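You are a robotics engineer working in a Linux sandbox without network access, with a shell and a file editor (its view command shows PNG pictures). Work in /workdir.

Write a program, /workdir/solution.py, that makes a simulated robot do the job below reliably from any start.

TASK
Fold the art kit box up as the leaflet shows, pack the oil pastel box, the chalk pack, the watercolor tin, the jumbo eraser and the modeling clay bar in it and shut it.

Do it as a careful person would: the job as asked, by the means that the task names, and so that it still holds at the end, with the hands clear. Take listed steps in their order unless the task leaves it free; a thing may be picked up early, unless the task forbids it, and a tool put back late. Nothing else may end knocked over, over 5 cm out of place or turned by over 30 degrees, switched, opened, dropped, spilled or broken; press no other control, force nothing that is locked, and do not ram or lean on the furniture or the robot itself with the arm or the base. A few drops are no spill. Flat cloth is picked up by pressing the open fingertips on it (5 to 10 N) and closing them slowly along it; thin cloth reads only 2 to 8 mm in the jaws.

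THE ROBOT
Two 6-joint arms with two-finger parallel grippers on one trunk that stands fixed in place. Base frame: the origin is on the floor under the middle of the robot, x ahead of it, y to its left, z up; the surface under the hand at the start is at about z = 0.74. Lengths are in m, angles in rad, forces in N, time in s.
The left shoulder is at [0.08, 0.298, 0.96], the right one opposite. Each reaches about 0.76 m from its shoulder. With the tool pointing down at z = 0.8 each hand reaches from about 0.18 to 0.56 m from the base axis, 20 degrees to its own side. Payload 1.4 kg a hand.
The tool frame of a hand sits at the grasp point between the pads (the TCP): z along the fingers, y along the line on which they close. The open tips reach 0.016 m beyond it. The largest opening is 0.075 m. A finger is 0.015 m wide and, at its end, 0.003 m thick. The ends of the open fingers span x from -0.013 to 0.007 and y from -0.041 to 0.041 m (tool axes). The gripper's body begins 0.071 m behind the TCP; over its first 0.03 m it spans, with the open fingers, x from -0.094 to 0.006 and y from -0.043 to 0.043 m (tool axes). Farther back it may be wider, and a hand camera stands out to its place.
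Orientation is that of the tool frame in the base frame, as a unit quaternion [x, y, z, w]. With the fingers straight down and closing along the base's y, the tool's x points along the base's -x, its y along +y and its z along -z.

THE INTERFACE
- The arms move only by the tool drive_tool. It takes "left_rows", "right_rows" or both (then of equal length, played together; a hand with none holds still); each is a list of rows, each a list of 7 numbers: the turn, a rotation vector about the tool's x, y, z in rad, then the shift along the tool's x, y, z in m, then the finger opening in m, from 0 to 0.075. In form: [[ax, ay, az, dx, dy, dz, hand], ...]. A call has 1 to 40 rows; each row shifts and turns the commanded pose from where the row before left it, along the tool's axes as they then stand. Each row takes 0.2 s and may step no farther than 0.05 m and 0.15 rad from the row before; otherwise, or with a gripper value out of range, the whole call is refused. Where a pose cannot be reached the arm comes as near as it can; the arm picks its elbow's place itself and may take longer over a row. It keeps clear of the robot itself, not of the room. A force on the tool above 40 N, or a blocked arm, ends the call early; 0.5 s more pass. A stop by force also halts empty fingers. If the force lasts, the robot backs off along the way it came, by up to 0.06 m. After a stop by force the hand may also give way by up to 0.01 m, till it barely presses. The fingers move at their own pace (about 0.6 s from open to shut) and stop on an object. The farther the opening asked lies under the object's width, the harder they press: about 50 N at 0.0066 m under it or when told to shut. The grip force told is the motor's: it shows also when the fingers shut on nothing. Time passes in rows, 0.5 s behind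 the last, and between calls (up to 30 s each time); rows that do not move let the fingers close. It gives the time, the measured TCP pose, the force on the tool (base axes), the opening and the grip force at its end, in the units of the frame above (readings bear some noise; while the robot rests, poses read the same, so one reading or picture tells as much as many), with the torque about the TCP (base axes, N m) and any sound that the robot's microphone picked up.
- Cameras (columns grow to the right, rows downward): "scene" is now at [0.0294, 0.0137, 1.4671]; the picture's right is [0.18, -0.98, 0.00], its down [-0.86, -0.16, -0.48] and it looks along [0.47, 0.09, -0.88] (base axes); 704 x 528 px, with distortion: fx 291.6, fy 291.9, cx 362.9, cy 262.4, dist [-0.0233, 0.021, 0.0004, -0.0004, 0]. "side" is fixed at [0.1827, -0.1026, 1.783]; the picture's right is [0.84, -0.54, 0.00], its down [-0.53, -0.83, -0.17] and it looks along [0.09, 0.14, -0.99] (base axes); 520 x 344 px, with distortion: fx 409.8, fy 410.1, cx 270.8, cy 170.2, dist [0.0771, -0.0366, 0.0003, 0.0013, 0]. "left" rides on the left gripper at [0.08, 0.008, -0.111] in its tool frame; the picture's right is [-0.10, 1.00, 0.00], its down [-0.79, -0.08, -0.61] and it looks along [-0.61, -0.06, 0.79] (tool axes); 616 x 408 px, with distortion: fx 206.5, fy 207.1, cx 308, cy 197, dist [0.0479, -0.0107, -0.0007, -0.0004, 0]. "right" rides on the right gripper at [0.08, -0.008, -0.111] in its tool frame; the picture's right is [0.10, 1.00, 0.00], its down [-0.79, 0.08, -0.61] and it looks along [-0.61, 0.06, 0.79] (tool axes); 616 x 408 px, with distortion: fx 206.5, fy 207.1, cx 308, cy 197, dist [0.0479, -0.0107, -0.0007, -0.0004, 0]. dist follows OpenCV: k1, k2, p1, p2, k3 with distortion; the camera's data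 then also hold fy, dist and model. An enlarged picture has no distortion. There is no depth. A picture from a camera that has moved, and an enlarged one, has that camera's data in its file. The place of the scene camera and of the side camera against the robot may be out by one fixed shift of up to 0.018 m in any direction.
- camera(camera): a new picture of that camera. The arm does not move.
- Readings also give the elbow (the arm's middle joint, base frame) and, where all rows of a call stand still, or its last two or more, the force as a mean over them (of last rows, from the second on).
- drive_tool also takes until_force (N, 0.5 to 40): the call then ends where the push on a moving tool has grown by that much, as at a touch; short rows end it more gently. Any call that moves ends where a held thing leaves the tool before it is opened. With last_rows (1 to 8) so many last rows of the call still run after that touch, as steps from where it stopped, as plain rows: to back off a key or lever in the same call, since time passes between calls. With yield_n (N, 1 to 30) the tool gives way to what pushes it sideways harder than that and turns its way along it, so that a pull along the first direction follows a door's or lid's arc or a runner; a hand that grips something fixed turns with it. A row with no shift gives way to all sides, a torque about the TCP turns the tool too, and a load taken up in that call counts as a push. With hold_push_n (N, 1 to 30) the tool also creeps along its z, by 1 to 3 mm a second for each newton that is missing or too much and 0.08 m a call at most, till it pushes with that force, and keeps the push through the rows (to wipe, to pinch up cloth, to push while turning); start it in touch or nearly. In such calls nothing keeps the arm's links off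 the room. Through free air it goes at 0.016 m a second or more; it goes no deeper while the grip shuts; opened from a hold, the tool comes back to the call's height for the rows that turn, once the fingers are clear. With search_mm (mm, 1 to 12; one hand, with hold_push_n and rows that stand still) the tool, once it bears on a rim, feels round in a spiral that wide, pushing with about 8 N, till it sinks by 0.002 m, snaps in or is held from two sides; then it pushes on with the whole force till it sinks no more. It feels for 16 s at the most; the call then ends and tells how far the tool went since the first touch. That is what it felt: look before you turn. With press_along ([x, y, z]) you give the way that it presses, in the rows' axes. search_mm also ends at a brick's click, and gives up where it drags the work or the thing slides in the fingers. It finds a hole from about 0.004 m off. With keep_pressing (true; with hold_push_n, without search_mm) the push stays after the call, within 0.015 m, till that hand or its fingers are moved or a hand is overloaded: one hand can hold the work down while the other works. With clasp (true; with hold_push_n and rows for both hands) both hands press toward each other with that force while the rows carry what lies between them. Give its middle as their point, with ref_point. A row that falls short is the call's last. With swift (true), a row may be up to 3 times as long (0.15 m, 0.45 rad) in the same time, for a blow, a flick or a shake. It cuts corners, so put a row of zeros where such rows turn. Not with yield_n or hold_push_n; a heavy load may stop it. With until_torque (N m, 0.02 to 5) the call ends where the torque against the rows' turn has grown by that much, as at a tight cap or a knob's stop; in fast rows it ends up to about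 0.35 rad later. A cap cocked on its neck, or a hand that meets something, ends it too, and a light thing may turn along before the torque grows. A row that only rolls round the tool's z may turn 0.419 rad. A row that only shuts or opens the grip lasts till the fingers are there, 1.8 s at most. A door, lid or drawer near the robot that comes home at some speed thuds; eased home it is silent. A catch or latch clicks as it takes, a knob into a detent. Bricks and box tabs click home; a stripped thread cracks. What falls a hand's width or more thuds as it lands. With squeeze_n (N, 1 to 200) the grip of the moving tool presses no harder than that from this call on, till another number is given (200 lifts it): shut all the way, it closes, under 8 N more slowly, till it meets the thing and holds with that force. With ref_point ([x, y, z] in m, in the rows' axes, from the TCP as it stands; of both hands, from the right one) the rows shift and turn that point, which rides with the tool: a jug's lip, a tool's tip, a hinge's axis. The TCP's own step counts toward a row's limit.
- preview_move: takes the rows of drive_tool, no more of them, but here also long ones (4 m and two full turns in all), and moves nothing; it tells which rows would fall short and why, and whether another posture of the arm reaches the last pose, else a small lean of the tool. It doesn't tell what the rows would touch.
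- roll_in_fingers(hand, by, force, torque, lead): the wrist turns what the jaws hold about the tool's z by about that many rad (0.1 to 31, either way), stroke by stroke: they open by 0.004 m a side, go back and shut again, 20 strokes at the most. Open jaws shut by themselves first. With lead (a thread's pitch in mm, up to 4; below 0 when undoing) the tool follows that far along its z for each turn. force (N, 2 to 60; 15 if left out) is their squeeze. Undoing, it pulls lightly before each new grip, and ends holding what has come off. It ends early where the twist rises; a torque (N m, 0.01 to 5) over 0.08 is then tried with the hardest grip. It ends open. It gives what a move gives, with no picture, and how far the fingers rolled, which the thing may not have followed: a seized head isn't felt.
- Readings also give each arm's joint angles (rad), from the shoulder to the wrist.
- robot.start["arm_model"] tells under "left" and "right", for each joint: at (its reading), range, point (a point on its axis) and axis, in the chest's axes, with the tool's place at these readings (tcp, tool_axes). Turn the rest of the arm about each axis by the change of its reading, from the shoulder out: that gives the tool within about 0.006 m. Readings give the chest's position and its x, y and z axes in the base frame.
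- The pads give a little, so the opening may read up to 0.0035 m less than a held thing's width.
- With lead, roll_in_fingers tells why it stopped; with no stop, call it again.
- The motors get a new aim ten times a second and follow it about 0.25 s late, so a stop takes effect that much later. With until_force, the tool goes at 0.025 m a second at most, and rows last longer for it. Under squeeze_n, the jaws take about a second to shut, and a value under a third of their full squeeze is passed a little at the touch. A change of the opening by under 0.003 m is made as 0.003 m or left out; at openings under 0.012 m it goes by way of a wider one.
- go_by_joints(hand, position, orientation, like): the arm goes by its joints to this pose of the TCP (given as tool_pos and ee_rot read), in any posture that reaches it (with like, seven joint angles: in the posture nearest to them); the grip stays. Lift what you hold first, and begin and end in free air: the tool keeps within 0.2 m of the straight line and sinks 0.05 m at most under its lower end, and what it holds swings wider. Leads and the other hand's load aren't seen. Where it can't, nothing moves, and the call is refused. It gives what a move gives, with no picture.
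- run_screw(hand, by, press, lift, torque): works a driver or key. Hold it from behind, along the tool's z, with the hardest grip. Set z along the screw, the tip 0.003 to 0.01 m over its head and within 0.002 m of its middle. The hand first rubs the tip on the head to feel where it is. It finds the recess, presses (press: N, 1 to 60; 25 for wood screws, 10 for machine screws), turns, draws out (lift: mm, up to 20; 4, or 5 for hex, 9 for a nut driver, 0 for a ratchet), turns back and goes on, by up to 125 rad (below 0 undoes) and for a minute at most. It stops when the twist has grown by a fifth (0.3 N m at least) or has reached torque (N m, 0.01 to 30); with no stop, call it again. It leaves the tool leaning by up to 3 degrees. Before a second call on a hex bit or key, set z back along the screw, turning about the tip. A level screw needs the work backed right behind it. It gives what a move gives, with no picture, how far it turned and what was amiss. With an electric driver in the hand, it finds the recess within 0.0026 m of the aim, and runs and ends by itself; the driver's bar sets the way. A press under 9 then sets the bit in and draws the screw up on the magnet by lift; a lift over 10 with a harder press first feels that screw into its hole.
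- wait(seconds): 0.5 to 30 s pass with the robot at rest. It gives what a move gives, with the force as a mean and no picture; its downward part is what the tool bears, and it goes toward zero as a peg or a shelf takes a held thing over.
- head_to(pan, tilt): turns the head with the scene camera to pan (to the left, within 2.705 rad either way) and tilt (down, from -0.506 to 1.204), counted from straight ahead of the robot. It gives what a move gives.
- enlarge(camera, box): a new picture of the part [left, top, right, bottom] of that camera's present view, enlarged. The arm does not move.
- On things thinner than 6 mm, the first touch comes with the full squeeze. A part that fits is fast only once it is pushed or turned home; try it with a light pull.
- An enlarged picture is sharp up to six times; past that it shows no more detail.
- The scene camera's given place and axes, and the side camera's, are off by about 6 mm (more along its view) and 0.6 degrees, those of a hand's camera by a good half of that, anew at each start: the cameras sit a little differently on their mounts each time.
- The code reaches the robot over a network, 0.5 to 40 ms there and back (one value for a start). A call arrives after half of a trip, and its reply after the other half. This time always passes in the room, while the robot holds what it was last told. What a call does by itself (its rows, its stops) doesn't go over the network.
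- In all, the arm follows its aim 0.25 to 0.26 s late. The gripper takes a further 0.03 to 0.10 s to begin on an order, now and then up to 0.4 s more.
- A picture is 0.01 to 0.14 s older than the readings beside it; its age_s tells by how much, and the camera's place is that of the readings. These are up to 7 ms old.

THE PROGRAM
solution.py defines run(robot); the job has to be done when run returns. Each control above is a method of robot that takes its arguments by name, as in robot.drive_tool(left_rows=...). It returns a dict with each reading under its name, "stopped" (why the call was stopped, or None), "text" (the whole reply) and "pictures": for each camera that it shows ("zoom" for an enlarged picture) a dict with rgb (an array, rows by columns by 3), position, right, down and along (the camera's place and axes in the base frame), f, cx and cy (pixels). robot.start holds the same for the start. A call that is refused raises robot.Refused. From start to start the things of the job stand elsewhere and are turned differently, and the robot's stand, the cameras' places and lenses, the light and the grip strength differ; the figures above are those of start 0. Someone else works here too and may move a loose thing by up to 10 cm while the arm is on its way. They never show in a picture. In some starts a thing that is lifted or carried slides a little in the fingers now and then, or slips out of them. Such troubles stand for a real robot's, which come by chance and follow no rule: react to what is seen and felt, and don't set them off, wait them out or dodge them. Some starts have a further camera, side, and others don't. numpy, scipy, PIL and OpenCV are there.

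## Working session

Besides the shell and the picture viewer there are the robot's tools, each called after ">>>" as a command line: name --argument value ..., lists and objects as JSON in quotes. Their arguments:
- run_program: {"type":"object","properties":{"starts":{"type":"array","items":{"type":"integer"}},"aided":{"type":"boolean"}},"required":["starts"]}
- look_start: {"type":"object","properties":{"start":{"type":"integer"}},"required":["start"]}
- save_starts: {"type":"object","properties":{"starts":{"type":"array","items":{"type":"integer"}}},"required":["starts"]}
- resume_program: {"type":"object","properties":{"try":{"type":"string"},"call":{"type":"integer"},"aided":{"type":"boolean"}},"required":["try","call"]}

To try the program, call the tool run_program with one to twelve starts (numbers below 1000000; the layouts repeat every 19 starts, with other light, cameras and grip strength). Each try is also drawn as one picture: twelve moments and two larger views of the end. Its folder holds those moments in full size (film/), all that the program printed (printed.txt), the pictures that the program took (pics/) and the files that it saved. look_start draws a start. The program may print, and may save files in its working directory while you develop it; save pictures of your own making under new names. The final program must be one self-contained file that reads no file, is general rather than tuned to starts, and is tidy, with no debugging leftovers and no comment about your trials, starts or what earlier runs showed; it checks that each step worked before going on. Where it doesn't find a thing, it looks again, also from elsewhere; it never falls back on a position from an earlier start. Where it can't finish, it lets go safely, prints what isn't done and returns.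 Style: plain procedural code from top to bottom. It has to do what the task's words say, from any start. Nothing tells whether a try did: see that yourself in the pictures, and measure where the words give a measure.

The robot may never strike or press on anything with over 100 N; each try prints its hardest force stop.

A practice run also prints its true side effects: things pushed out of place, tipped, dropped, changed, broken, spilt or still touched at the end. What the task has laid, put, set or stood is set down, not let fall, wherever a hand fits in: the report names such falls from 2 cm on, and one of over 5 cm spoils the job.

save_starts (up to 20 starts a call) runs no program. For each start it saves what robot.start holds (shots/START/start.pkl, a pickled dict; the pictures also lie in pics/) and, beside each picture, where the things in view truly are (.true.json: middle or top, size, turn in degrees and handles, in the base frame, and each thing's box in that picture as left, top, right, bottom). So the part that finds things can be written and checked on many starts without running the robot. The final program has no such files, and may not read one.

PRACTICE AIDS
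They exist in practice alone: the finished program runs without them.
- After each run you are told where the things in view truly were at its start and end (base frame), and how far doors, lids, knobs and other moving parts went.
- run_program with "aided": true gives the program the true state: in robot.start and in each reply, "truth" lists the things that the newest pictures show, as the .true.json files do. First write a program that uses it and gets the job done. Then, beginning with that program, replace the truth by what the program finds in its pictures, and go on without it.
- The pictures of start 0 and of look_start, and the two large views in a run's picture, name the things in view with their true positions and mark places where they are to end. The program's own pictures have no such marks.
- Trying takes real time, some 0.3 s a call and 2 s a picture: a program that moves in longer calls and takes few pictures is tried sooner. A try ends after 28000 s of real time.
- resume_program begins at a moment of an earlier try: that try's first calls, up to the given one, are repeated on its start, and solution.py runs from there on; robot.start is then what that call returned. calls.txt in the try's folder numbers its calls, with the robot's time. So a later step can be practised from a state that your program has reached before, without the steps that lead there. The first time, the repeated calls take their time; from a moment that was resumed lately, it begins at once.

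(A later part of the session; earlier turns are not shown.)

```bash
cd /workdir; wc -l src/*.py; cat src/e_fold.py
```

```text
   172 src/a_arm.py
    97 src/b_box.py
   369 src/c_move.py
   381 src/d_see.py
   439 src/e_fold.py
   283 src/f_pack.py
    95 src/g_main.py
     5 src/x1.py
    14 src/x10.py
     3 src/x11.py
    23 src/x12.py
     9 src/x13.py
     8 src/x14.py
     7 src/x15.py
    35 src/x16.py
     5 src/x2.py
    32 src/x3.py
    36 src/x4.py
    12 src/x5.py
     5 src/x6.py
    33 src/x7.py
     2 src/x8.py
    16 src/x9.py
   162 src/z_dev.py
  2243 total

# ---------------------------------------------------------------- folding

def pad(point, out, along, lean, slant, yaw=0, w=75, force=(0, 0, 0), other=(0, 0, 0)):
    """The pad of the finger on the side `out` at a point. The tool's x lies about along `along`;
    the wrist leans by `lean` toward `out` and by `slant` toward `along`."""
    out, along = swing(yaw, out, along), swing(yaw, along, -out)
    down = swing(slant, -Z, -along)
    R = axes(swing(lean, down, -out), swing(slant, along, -Z))
    return stop(point, R, w, force, np.sign(R[:, 1] @ out), other)


def press_on(hand, spot, R, force):
    """Set the shut fingers gently on a spot and lean on it."""
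    spot = spot + S['floor'][hand] * Z
    move(hand, *[stop(spot + z * Z, R) for z in (9, 6.5, 4, 1.5, -1)], stop(spot, R, force=force))
    return lambda f: stop(spot, R, force=f)


def plan_stroke(after, ways, spots, force, step=30, sweeps=(), in_line=False):
    """Of these ways (cost, hand, stops) take the best, while the other hand holds the box on one of the spots.
    `after` holds the angles that the creases should keep."""
    tops = [(*thing['slot'], CARD + thing['size'][2], 0) for name, thing in SUPPLIES.items() if name in S['packed'] and thing['squeeze'] > 10]
    spots, force = (tops, force * 10 / np.linalg.norm(force)) if tops else (spots, force)
    cloud = box_cloud(*[S['angles'] | angles for angles in ({}, *sweeps)])
    cost, hand, stops, spot, R = choose(ways, spots, force, cloud, in_line)
    return dict(action=make_stroke, cost=cost, hand=hand, stops=stops, spot=spot, R=R, force=force, step=step, after=after)


def shifted(stops, mm):
    """All stops of a stroke, so much higher."""
    return {stage: [dict(p, T=raised(p, mm)['T']) for p in path] for stage, path in stops.items()}


def make_stroke(hand, stops, spot, R, force, step, **_):
    holder = OTHER[hand]
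    travel({hand: stops['near'][0], holder: stop(spot + 12 * Z, R)})
    held = stop(spot + S['floor'][holder] * Z, R, force=force)
    rehearse(*[{hand: stops[stage], holder: [held]} for stage in ('land', 'push', 'fold', 'seat') if stage in stops])
    hold = press_on(holder, spot, R, force * Z)
    if 'land' in stops:
        move(hand, *stops['land'], step=3)
    if 'feel' in stops:
        move(hand, *stops['feel'], rest=1)
        off = np.clip(fingertip(hand)[2] - S['floor'][hand], -8, 8)
        S['floor'][hand] += off / 2
        stops = shifted(stops, off)
    go({hand: stops['push'], holder: [hold(force * Z), hold(force)]}, step)
    move(hand, *stops['fold'], step=step)
    for p in stops.get('seat', []):
        move(hand, p, step=8, rest=3)
    go({hand: stops['leave'], holder: [hold(force * [0.5, 0.5, 1]), hold(force * Z)]})
    move(holder, hold(0 * Z), raised(hold(0 * Z), 10))


def lift_ways(out, hinge, length, places, radial, tangential, top):
    """Ways to catch the edge of a flat panel with the tip of a pad and bend it up by `top` degrees."""
    def stops(hand, along, place, slant):
        def at(angle, force=(0, 0, 0), off=0, up=0):
            point = (hinge + off) * out + place * np.cross(Z, out) + length * swing(angle, out)
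            return pad(point + (up + S['floor'][hand]) * Z, out, along, 6, slant, 12 * np.sign(slant), 75, force)

        def pushing(angle, share=1):
            return at(angle, share * (min(0.2 + angle / 18, 1) * tangential * swing(angle + 90, out)
                                      - radial * swing(angle, out)))

        return dict(near=[at(0, off=9, up=12)], land=[at(0, off=9, up=-1.5)], feel=[at(0, -5 * Z, off=9)],
                    push=[at(0, -2 * Z, off=3, up=-1), at(0, -2 * Z - radial * out, up=-1)],
                    fold=[pushing(a) for a in np.linspace(0, top, 8)[1:]],
                    leave=[pushing(0.7 * top, 0.4), at(top / 2), at(top / 2, off=10)])

    return [(abs(slant - 4) / 25 + abs(place) / 100, hand, stops(hand, s * np.cross(Z, out), place, slant))
            for hand in HANDS for s in (1, -1) for place in places for slant in (8, 15, -8)]


def side_stops(hand, out, along, v, slant, now):
    """A pad catches the edge of a side wall, which stands at `now` degrees, and presses it nearly flat on the floor."""
    edge = 52.6
    height = edge * np.sin(np.radians(now))
    depth = min(height, 12)

    def at(angle, force=(0, 0, 0), off=0, up=0, w=75):
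        radius = edge - (depth + 2) * (angle > 90)
        point = (SIDE_U + off) * out + v * V + radius * swing(angle, out) - depth * (angle <= 90) * Z
        return pad(point + (up + S['floor'][hand]) * Z, out, along, 6, slant, 12 * np.sign(slant), w, force)

    def pushing(angle, radial, tangential):
        force = tangential * swing(angle + 90, out) - radial * swing(angle, out)
        return at(angle, force, up=2 * (angle > 90), w=np.interp(angle, [75, 120], [75, 34]))

    down = 2 * Z * (height <= depth)
    return dict(near=[at(now, off=9, up=12)], land=[at(now, off=9, up=-1.5)],
                push=[at(now, -down, off=3, up=-1), at(now, -down / 2 - 5 * out, up=-1)],
                fold=[pushing(a, np.clip(5 / np.tan(np.radians(a)), 1.5, 8), min(1 + (a - now) / 4, 5.3))
                      for a in np.r_[now + 8:124:12]]
                + [pushing(133, 2, 6.5), pushing(141, 3, 11), pushing(149, 3, 15)] + [pushing(156, 3, 17)] * 35,
                leave=[pushing(135, 1, 5), pushing(110, 0, 2), at(80, w=40), at(80, off=12, up=5, w=40)])


def floor_spots(out, depths, widths=(-30, 0, 30)):
    """Spots on the box's floor, so far toward `out`; the farther, the better."""
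    return [(*(d * out + w * np.cross(Z, out) + CARD * Z), (max(depths) - d) / 200 + abs(w) / 100)
            for d in depths for w in widths]


def plan_side(side):
    out, now = U if side == 'far' else -U, S['angles'][side]
    if now < 6:
        return plan_stroke({side: 14}, lift_ways(out, SIDE_U, 52.6, (-60, -30, 0, 30, 60), 9.5, 5.5, 48),
                           floor_spots(out, (-45, -10, 25), range(-60, 61, 20)), 6 * out - 18 * Z, in_line=True)
    ways = [(abs(slant - 4) / 25 + abs(v) / 100, hand, side_stops(hand, out, along, v, slant, now))
            for hand in HANDS for along in (V, -V) for v in (-60, -30, 0, 30, 60) for slant in (8, 16, 24, -8, -16)]
    return plan_stroke({side: 86, side + ' front': -28, side + ' back': -28}, ways, floor_spots(out, (-70, -45, -20)), 3 * out - 14 * Z)


def ear_stops(out, end, along, lean, slant, roll):
    """The outer finger sweeps the ear in, the inner one takes over, and both pinch it against its wall."""
    R = axes(swing(lean, swing(slant, -Z, -along), -out), swing(roll, swing(slant, along, -Z), out))
    middle = 103 + 12 * np.tan(np.radians(lean))
    lead = 5 + 20 * np.tan(np.radians(45 - slant)) if along @ end > 0 else 6

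    def at(u, v, z, w, push=0, angle=0):
        return stop(u * out + (v + lead) * end + z * Z, R, w, push * swing(angle, -out, -end))

    return dict(near=[at(126, 126, 65, 70)], push=[at(126, 126, 20, 70), at(100, 128, 18, 60)],
                fold=[at(84, 130, 18, 56, 1), at(68, 126, 18, 46, 1.2, 25), at(56, 112, 20, 38, 1.2, 55),
                      at(50, 82, 24, 38, 1.2, 90), at(54, 112, 24, 42), at(62, 140, 24, 50), at(118, 140, 26, 66),
                      at(116, 116, 28, 70, 1, 60), at(113, 92, 32, 72, 1.5, 80),
                      at(112, 75, 32, 68, 1.5, 90), at(middle, 58, 31, 55, 1.2, 90),
                      at(middle, 48, 30, 35, 0.6, 90)] + [at(middle, 48, 30, 17)] * 3,
                leave=[at(middle, 58, 30, 55), at(111, 80, 32, 70), at(112, 102, 34, 72), at(112, 106, 78, 72)])


def plan_ear(ear):
    out, end = U if 'far' in ear else -U, V if 'front' in ear else -V
    ways = [(max(5 - lean, 0) / 10 + max(lean - 5, 0) / 20 + abs(roll) / 25 + abs(tilt - (30 if s > 0 else 10)) / 20, hand,
             ear_stops(out, end, s * end, lean, s * tilt, roll))
            for hand in HANDS for s in (1, -1) for lean in (0, -8, 8, -16, 16) for tilt in (25, 15, 35, 5, -5)
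            for roll in (0, -15, 15)]
    spots = [(*(u * out + v * end + CARD * Z), np.hypot(u, v) / 150) for u in (-50, 0) for v in (-50, -10)]
    return plan_stroke({ear: 83}, ways, spots, -12 * Z, 15)


def inner_wall(u, front, top, inner, radius):
    """A point on the inner wall, so far from its crease."""
    return (u * U + FRONT_V * V + CARD / 2 * Z + WALL * swing(front, V) + 6.4 * swing(front + top, V)
            + radius * swing(front + top + inner, V))


def crease_stops(hand, along, u, slant):
    """The jaws slip over the inner wall; one fingertip holds the front wall down while they bend its top crease."""
    _, v, z = inner_wall(u, *[S['angles'][name] for name in ('front', 'top', 'inner')], 50.2) - FRONT_V * V
    now, length = np.degrees(np.arctan2(z, v)), np.hypot(v, z)

    def edge(angle, depth, lean, w, radial=0, tangential=0, off=0):
        point = u * U + (FRONT_V + off) * V + length * swing(angle, V) - depth * swing(lean, Z, V)
        force = tangential * swing(angle + 90, V) - radial * swing(angle, V)
        return pad(point + S['floor'][hand] * Z, V, along, lean, slant, 0, w, force)

    def wall(angle, radius, lean, w, down=0, up=0):
        point = u * U + FRONT_V * V + radius * swing(angle, V) + (CARD + up + S['floor'][hand]) * Z
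        return pad(point, -V, along, -lean, slant, 0, w, -down * Z)

    return dict(near=[edge(now, -2, 6, 60, off=10)], land=[edge(now, 12, 6, 60, off=10)],
                push=[edge(now, 12, 6, 60, off=3), edge(now, 12, 6, 60, 3)],
                fold=[edge(now + 12, 12, 14, 60, 4, 2.5), edge(now / 2 + 38, 14, 14, 60, 2, 2.7), edge(62, 14, 10, 56, 1, 2.7)]
                + [edge(80, 14, 6, 50, 0.5, 2.7)] * 8 + [edge(55, 18, 20, 50, 0, 1), edge(29, 22, 38, 50)]
                + [wall(53, 42, 38, 42), wall(37, 42, 37, 34, 1), wall(27, 42, 28, 30, 4), wall(14, 42, 13, 26, 7),
                   wall(0, 43, 0, 22, 10), wall(0, 48, 0, 11, 10)] + [wall(0, 53, 0, 0, 9)] * 3 + [wall(0, 53, -22, 0, 9)] * 8,
                leave=[wall(0, 53, 0, 0, 5), wall(0, 48, 4, 25, 2), wall(0, 42, 8, 55, up=8), wall(0, 42, 8, 55, up=85)])


def raise_stops(hand, along, u, slant):
    """A pad against the creased top of the front wall stands that wall up."""
    now = [S['angles'][name] for name in ('front', 'top', 'inner')]
    outside = max(inner_wall(u, *now, r)[1] for r in (0, 53)) + 10

    def at(v, z, force=(0, 0, 0)):
        return pad([u, v, z + S['floor'][hand]], V, along, 5, slant, 0, 75, force)

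    def pushing(angle, inward):
        _, v, z = inner_wall(u, angle, 0, 0, -6.4)
        return at(v + 1.5 + 15 / np.tan(np.radians(angle)) * (angle > 85), max(z - 17, 3), max(2 - angle / 30, 0) * Z - inward * V)

    first = max(now[0] + 8, 22)
    low = max(WALL * np.sin(np.radians(first)) - 15.5, 3)
    return dict(near=[at(outside, 45)], push=[at(outside, low), at(outside - 15, low, -V)],
                fold=[pushing(first, 5), pushing(first, 9), pushing(first, 9)]
                + [pushing(a, np.interp(a, [40, 70], [9, 6.5])) for a in np.linspace(first, 82, 7)[1:]],
                leave=[pushing(62, 3), pushing(45, 0), at(146, 40), at(150, 100)])


def roll_stops(hand, along, u, slant):
    """The outer finger stands the front wall up and backs it; the inner one takes the inner wall over and down."""
    def at(v, z, lean, w, push=0, other=(0, 0), down=0):
        return pad([u, v, z + S['floor'][hand]], V, along, lean, slant, 0, w, [0, -push, -down], [0, *other])

    free = at(105, 27, 0, 34)
    return dict(near=[at(180, 58, 50, 54)], push=[at(180, 33, 50, 54), at(164, 33, 50, 54)],
                fold=[at(135, 32, 50, 54, 0, (-1.5, -0.3)), at(110, 31, 50, 54, 0, (-2, -1.5)),
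                      at(93, 29, 51, 54, 5, (-1.5, -1.5)), at(93, 29, 41, 53, 4, (-0.5, -4)),
                      at(93, 28, 31, 52, 2.5, (0, -6.5)), at(93, 27, 18, 47, 3, (3, -8.5)),
                      at(93, 26, 3, 38, 7, (5, -8)), at(100, 25, -14, 34, 9, (7.5, -7)),
                      at(99, 25, -14, 22, 9, (8, -7)), at(94, 25, -12, 8, 1, down=8), at(94, 25, -12, 8, 1, down=8)],
                seat=[at(97, 25, -17, 12, 1, down=10), at(100, 26, -21, 15, 1, down=12), at(103, 27, -25, 18, 1, down=14), at(105, 27, -25, 22, 1, down=14), at(106, 27, -25, 26, 1, down=8)],
                leave=[at(107, 27, -15, 32), free, raised(free, 55), raised(free, 90)])


def plan_front(_):
    def ways(stops, slants):
        return [(abs(slant) / 20 + abs(u) / 60, hand, stops(hand, along, u, slant))
                for hand in HANDS for along in (U, -U) for u in (-25, 0, 25) for slant in slants]

    front, top = S['angles']['front'], S['angles']['top']
    if on_panel('inner', (0, 201))[2] < 13:
        return plan_stroke(dict(front=10, top=4, inner=3), lift_ways(V, FRONT_V, 109.7, (-25, 0, 25), 9, 3, 44),
                           floor_spots(V, (-20, 5, 30)), 5 * V - 18 * Z, in_line=True)
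    if top < 30:
        return plan_stroke(dict(front=10, top=54, inner=3), ways(crease_stops, (0, 8, -8, 16, -16)),
                           floor_spots(V, (-50, -25, 0)), 2 * V - 16 * Z, 15)
    if front < 30:
        return plan_stroke(dict(front=43, top=55, inner=3), ways(raise_stops, (0, 10, -10, 20, -20)),
                           floor_spots(V, (-60, -40, -20)), 3 * V - 18 * Z, 15)
    return plan_stroke(LATCHED, ways(roll_stops, (0, 10, -10, 20, -20)), floor_spots(V, (-65, -45)), 2 * V - 18 * Z, 15)


def on_panel(name, point, **angles):
    """Where a point (u, v) of the flat blank has gone, with these creases at other angles than now."""
    return carry(panel_frames(S['angles'] | angles)[name], [*point, CARD / 2])


def lid_stops(hand, along, u, slant, lean):
    """A pad goes under the flap and bends the lid up; then the jaws take the flap and draw the back wall after it."""
    def at(back, lid, w=75, push=0, pull=0, off=0, depth=26):
        angle = back + lid
        leaning = np.interp(angle, [20, 64, 90], [lean, 27, 4])
        edge = on_panel('flap', (u, -361.7), back=back, lid=lid)
        point = edge - depth * swing(max(angle, 90 - leaning), -V) - (1.5 + off) * swing(leaning, V)
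        point[2] = max(point[2], 10) + S['floor'][hand]
        return pad(point, -V, along, leaning, slant, 0, w, push * swing(angle + 90, -V) + pull * swing(angle, -V))

    now = S['angles']['back'], S['angles']['lid']
    return dict(near=[at(*now, off=22, depth=-20)], push=[at(*now, off=22), at(*now, off=5)],
                fold=[at(*state, push=1.2) for state in np.linspace([now[0], now[1] + 8, 75], [8, 56, 30], 7)]
                + [at(8, 56, 0, 1)] * 4 + [at(*state, 0, 1, 7.5) for state in np.linspace([14, 52], [66, 24], 5)]
                + [at(66, 24, 0, 1, 7.5)] * 12,
                leave=[at(50, 26, 0, 0.3, 1), at(32, 28, 0)] + [at(32, 28, 50, off=22)] * 2 + [at(32, 28, 50, off=22, depth=-25)])


def behind_lid(u, back, lid, along_lid, off=0):
    """A point behind the lid's outer face, so far from its hinge."""
    return on_panel('lid', (u, -144.8 - along_lid), back=back, lid=lid) - (1.5 + off) * swing(back + lid + 90, -V)


def back_stops(hand, along, u, slant, lean):
    """The shut fingers push the lid upright, come in low behind it, wedge the back wall up and press it home."""
    def at(v, z, push=0):
        return pad([u, v, z + S['floor'][hand]], -V, along, lean, slant, 0, 0, push * V)

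    def on_lid(*place, push=0):
        return at(*behind_lid(u, *place)[1:], push)

    now = S['angles']['back'], S['angles']['lid']
    low = np.clip(WALL * np.sin(np.radians(now[0])) - 5, 8, 16)
    return dict(near=[on_lid(*now, 240, 30)], push=[on_lid(*now, 195, 30), on_lid(*now, 190, 10)],
                fold=[on_lid(*place, push=0.6) for place in ((32, 35, 190), (44, 46, 185), (46, 42, 125))]
                + [at(-155, 75, 0.6), at(-163, low + 6, 0.6), at(-150, low, 1), at(-135, low, 2), at(-120, low + 6, 4),
                   at(-108, 30, 5.5), at(-100, 36, 6.5)] + [at(-93, 40, 8.5)] * 32,
                leave=[at(-110, 34, 4), at(-150, 30), at(-205, 60), at(-250, 130)])


def plan_back(_):
    spots = floor_spots(-V, (-55, -35, -10, 20))
    flat = max(S['angles'][name] for name in ('far wing', 'near wing', 'flap')) < 35
    if flat and on_panel('flap', (0, -361.7))[2] < 18:
        return plan_stroke(dict(back=4, lid=5), lift_ways(-V, FRONT_V, 270, (-40, 0, 40), 5, 1.3, 36), spots, -2 * V - 16 * Z)
    if flat and S['angles']['back'] < 13:
        ways = [(abs(slant) / 20 + abs(u) / 100 + (50 - lean) / 20, hand, lid_stops(hand, along, u, slant, lean))
                for hand in HANDS for along in (U, -U) for u in (-40, 0, 40) for slant in (0, 12, -12, 24, -24)
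                for lean in (50, 40, 30)]
        return plan_stroke(dict(back=20, lid=23), ways, floor_spots(-V, (-5, 15, 40)), -20 * Z, sweeps=[dict(back=80, lid=12)])
    ways = [(abs(slant) / 20 + abs(u) / 60 + abs(45 - lean) / 10, hand, back_stops(hand, along, u, slant, lean))
            for hand in HANDS for along in (U, -U) for u in (-30, 0, 30) for slant in (0, 12, -12, 24, -24)
            for lean in (45, 38)]
    return plan_stroke(dict(back=42, lid=27), ways, spots, -3 * V - 20 * Z, sweeps=[dict(back=91, lid=a) for a in (0, 22)])


def lid_axes(**angles):
    """The direction from the lid's hinge to its flap, and the normal of its inner face."""
    frame = panel_frames(S['angles'] | angles)['lid']
    return -frame[:3, 1], frame[:3, 2]


def wing_bend_stops(name, tilt, facing, first, last):
    """The jaws take a wing by its top corner and turn it about its crease."""
    out, (up, inward) = PANELS[name][2], lid_axes()
    root = on_panel('lid', (107 * out[0], -276 + tilt / 4))

    def at(tool, wing, w, back=0):
        along = swing(tool, out, inward)
        R = axes(-swing(tilt, up, along), facing * swing(tilt, along, -up))
        return stop(root + (27 - tilt / 15) * swing(wing, out, inward) - back * R[:, 2], R, w)

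    now = S['angles'][name]
    first = max(first, now)
    return dict(near=[at(first, now, 50, 50)], push=[at(first, now, 50), at(first, now, 50)],
                fold=[at(first, (first + now) / 2, 20)] + [at(first, first, 0)] * 3
                + [at(a, a, 0) for a in np.linspace(first, last, 9)[1:]] + [at(last, last, 0)] * 10,
                leave=[at(a, a, 0) for a in np.linspace(last, 70, 4)] + [at(70, 70, 36)] * 2 + [at(70, 70, 36, 55)])


def wing_press_stops(name, tilt, facing, first):
    """The back of one finger pushes a wing upright by its edge; the hand, turned by `first` degrees at the start,
    turns till the other finger is behind the lid, and they press the wing flat against the lid."""
    out, (up, inward) = PANELS[name][2], lid_axes()
    root = on_panel('lid', (107 * out[0], -279 + tilt / 4))

    def at(beyond, over, turned, w, push=0, lift=0):
        if turned > first:
            turned, w = first, np.interp(first, [26, 52, 78], [46, 40, 22])
        along = swing(turned, out, inward)
        R = axes(-swing(tilt, up, along), facing * swing(tilt, along, -up))
        point = root + beyond * out + over * inward + 6 * abs(R[:, 2] @ up) * along - lift * R[:, 2]
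        return stop(point, R, w, -push * out, np.sign(R[:, 1] @ swing(turned + 90, out, inward)))

    return dict(near=[at(44, 27, 78, 20, lift=35)], push=[at(44, 27, 78, 20)],
                fold=[at(18, 26, 78, 20, 0.8), at(4, 26, 78, 24, 2), at(2, 25, 52, 40, 2.2), at(1, 25, 26, 46, 2.4),
                      at(-2, 25, 0, 44, 3), at(-13, 24, 0, 36, 5), at(-24, 19, 0, 25, 5.5), at(-29, 10, 0, 12, 3.5)]
                + [at(-29, 5, 0, 0, 1.5)] * 15,
                leave=[at(-26, 25, 0, 30), at(-10, 48, 0, 60), at(10, 55, 0, 70), at(25, 55, 0, 70, lift=40)])


def flap_stops(along, u, slant, low):
    """The jaws take the flap and turn it about its crease, while the lid leans back to `low` degrees."""
    back, lid, now = (S['angles'][name] for name in ('back', 'lid', 'flap'))

    def at(flap, w, away=0):
        give = max(back + lid - low, 0) * np.clip((flap - now) / 55, 0, 1) / 2
        angles = dict(back=back - give, lid=lid - give, flap=flap)
        frame = panel_frames(S['angles'] | angles)['flap']
        R = axes(swing(slant, frame[:3, 1], -along), swing(slant, along, frame[:3, 1]))
        return stop(on_panel('flap', (u, -339), **angles) - away * R[:, 2], R, w)

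    return dict(near=[at(now, 60, 50)], push=[at(now, 60), at(now, 60)],
                fold=[at(now, 0)] * 4 + [at(a, 0) for a in np.linspace(now, 118, 7)[1:]] + [at(118, 0)] * 12,
                leave=[at(85, 0), at(58, 0), at(58, 50), at(58, 50), at(58, 50, 50)])


def plan_wing(wing):
    out, spots = PANELS[wing][2], floor_spots(-V, (-10, 20, 50), (-50, 0, 50))
    if S['angles']['back'] < 30:
        return plan_back('back')
    if S['angles'][wing] < 55:
        ways = [(first / 60 + (130 - last) / 20, hand, wing_bend_stops(wing, tilt, facing, first, last))
                for hand in HANDS for tilt, facing in ((0, -1), (15, -1), (30, -1), (45, 1), (60, 1))
                for first in (0, 20, 40) for last in (130, 120)]
        return plan_stroke({wing: 70}, ways, spots, -20 * Z, 20)
    ways = [(max(3 * (95 - S['angles'][wing]) - first, 0) / 15 + first / 200, hand, wing_press_stops(wing, tilt, facing, first))
            for hand in HANDS for tilt, facing in ((0, -1), (15, -1), (30, -1), (35, 1), (45, 1), (60, 1))
            for first in (78, 60, 40, 10)]
    return plan_stroke({wing: 99}, ways, spots, 2 * out - 20 * Z, 20)


def plan_flap(_):
    ways = [(abs(slant) / 20 + abs(u) / 50 + (low - 20) / 20, hand, flap_stops(along, u, slant, low))
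            for hand in HANDS for along in (U, -U) for u in (-40, 0, 40) for slant in (0, 15, -15) for low in (50, 35, 20)]
    return plan_stroke(dict(back=5, lid=22, flap=58), ways, floor_spots(-V, (-50, -20, 10), (-50, 0, 50)), -12 * Z, 20)


def reopen_stops(hand, along, u, slant):
    """The shut fingers draw a lid that has sprung up back by its flap and lay it flat."""
    def at(back, lid, over, push=0):
        point = behind_lid(u, back, lid, 166, -3 - over) + S['floor'][hand] * Z
        return pad(point, V, along, 5, slant, 0, 0, -push * swing(back + lid + 90, -V))

    back, lid = S['angles']['back'], S['angles']['lid']
    return dict(near=[raised(at(back, lid, 62), 15)], push=[at(back, lid, 62)],
                fold=[at(0.7 * back, 0.8 * lid, 30, 0.5), at(0.35 * back, 0.7 * lid, 15, 0.8), at(2, 0.5 * lid, 3, 1)] + [at(0, 3, 0, 1.5)] * 8,
                leave=[at(5, 25, 5), at(25, 35, 25), at(25, 35, 65)])


def shut_stops(hand, along, u, slant):
    """The upper finger raises the lid, bears on it near its hinge till the back wall is up, and slides on to its middle."""
    def at(back, lid, along_lid, push=0, off=0, lean=45, w=52, slide=0):
        point = behind_lid(u, back, lid, along_lid, off) + S['floor'][hand] * Z
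        return pad(point, V, along, -lean, slant, 0, w, push * (swing(back + lid + 90, -V) + slide * swing(back + lid, -V)))

    def bearing(lid, push, off=0):
        return at(89, lid, 100, push, off, np.interp(lid, [58, 90], [40, 27]), 0, 0.3)

    back, lid = S['angles']['back'], S['angles']['lid']
    return dict(near=[at(back, lid, 205, off=21, lean=32)], push=[at(back, lid, 172, off=21, lean=38), at(back, lid, 165, off=8, lean=40)],
                fold=[at(b, a, d, f, 3) for b, a, d, f in ((30, 35, 165, 0.4), (48, 47, 160, 0.6), (52, 44, 100, 0.8), (58, 42, 38, 2),
                                                           (74, 44, 36, 3), (90, 48, 36, 4.4), (90, 56, 38, 5))],
                slide=[at(90, 58, 48, 4.6, 1, 42, 34, 0.6), at(90, 60, 70, 3.4, 0, 40, 0, 0.7), at(90, 62, 104, 2.4, 0, 40, 0, 0.7)],
                dip=[bearing(66, 2.8)], sweep=[bearing(66, 3), bearing(66, 3.4), bearing(66, 3.8)],
                down=[bearing(70, 4.8), bearing(75, 6.5), bearing(82, 9), bearing(88, 10.5)],
                home=[bearing(89, 10)] * 2 + [bearing(93, 9)],
                leave=[bearing(91, 0), bearing(90, 0, 50)])


def guide_stops(hand, along, u, slant):
    """The fingers back the front wall; then the back of one guides the flap in behind that wall."""
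    def at(v, z, w=0, lean=22, push=0):
        return pad([u, v, z + S['floor'][hand]], -V, along, -lean, slant, 0, w, -push * V)

    return dict(near=[at(115, 75, 0, 40)], push=[at(115, 42, 0, 40), at(99, 42, 0, 40), at(98, 42, 0, 40, 0.8)],
                fold=[at(96, 42, 0, 40, push) for push in (0.8, 0.8, 0.8, 1.2, 1.8, 2.2, 2.4)],
                slide=[at(95, 42, 0, 40, push) for push in (3.4, 2.6, 1.6)],
                dip=[at(130, 50, 0, 40), at(135, 102, 68)],
                sweep=[at(105, 96, 68), at(89, 86, 68, push=1.4), at(75, 80, 68, push=2.7)],
                down=[at(74, 66, 68, push=2.9), at(74, 57, 68, push=2.9), at(75, 57, 68, push=2.8), at(77, 58, 68, push=2.4)],
                home=[at(85, 84, 68, push=0.8), at(112, 90, 68)], leave=[at(120, 110, 68)])


def plan_shut(_):
    """Shut the lid; first open one that has sprung up again, and make up for a wing or flap that has come unfolded."""
    def ways(hand, stops, places):
        return [(abs(slant) / 20 + abs(u) / 40, hand, stops(hand, along, u, slant))
                for along in (U, -U) for u in places for slant in (0, 12, -12, 24, -24)]

    wing = min(('far wing', 'near wing'), key=S['angles'].get)
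    if S['angles']['lid'] > 38:
        return plan_stroke(dict(back=12, lid=28), ways('right', reopen_stops, (-20, 0, 20)), floor_spots(V, (40, 60), (-50, 0, 50)), V - 14 * Z, 15)
    if S['angles'][wing] < 84:
        return plan_wing(wing)
    if S['angles']['flap'] < 48:
        return plan_flap('flap')
    right = reachable(ways('right', shut_stops, (-20, 0, 20)))[0]
    u = in_box(carry(right[2]['push'][0]['T'], TIP))[0]
    left = reachable(ways('left', guide_stops, (u,)))[0]
    return dict(action=shut, cost=right[0] + left[0], right=right[2], left=left[2], after=dict(back=88, lid=94, flap=86))


def shut(right, left, **_):
    travel({'right': right['near'][0], 'left': left['near'][0]})
    rehearse(*[{'right': right[stage], 'left': left[stage]} for stage in ('push', 'fold', 'slide', 'dip', 'sweep', 'down')])
    for stage, step, rest in (('push', 15, 0), ('fold', 15, 0), ('slide', 10, 0), ('dip', 12, 2), ('sweep', 6, 2), ('down', 3, 5), ('home', 6, 4), ('leave', 15, 0)):
        go({'right': right[stage], 'left': left[stage]}, step, rest)
```

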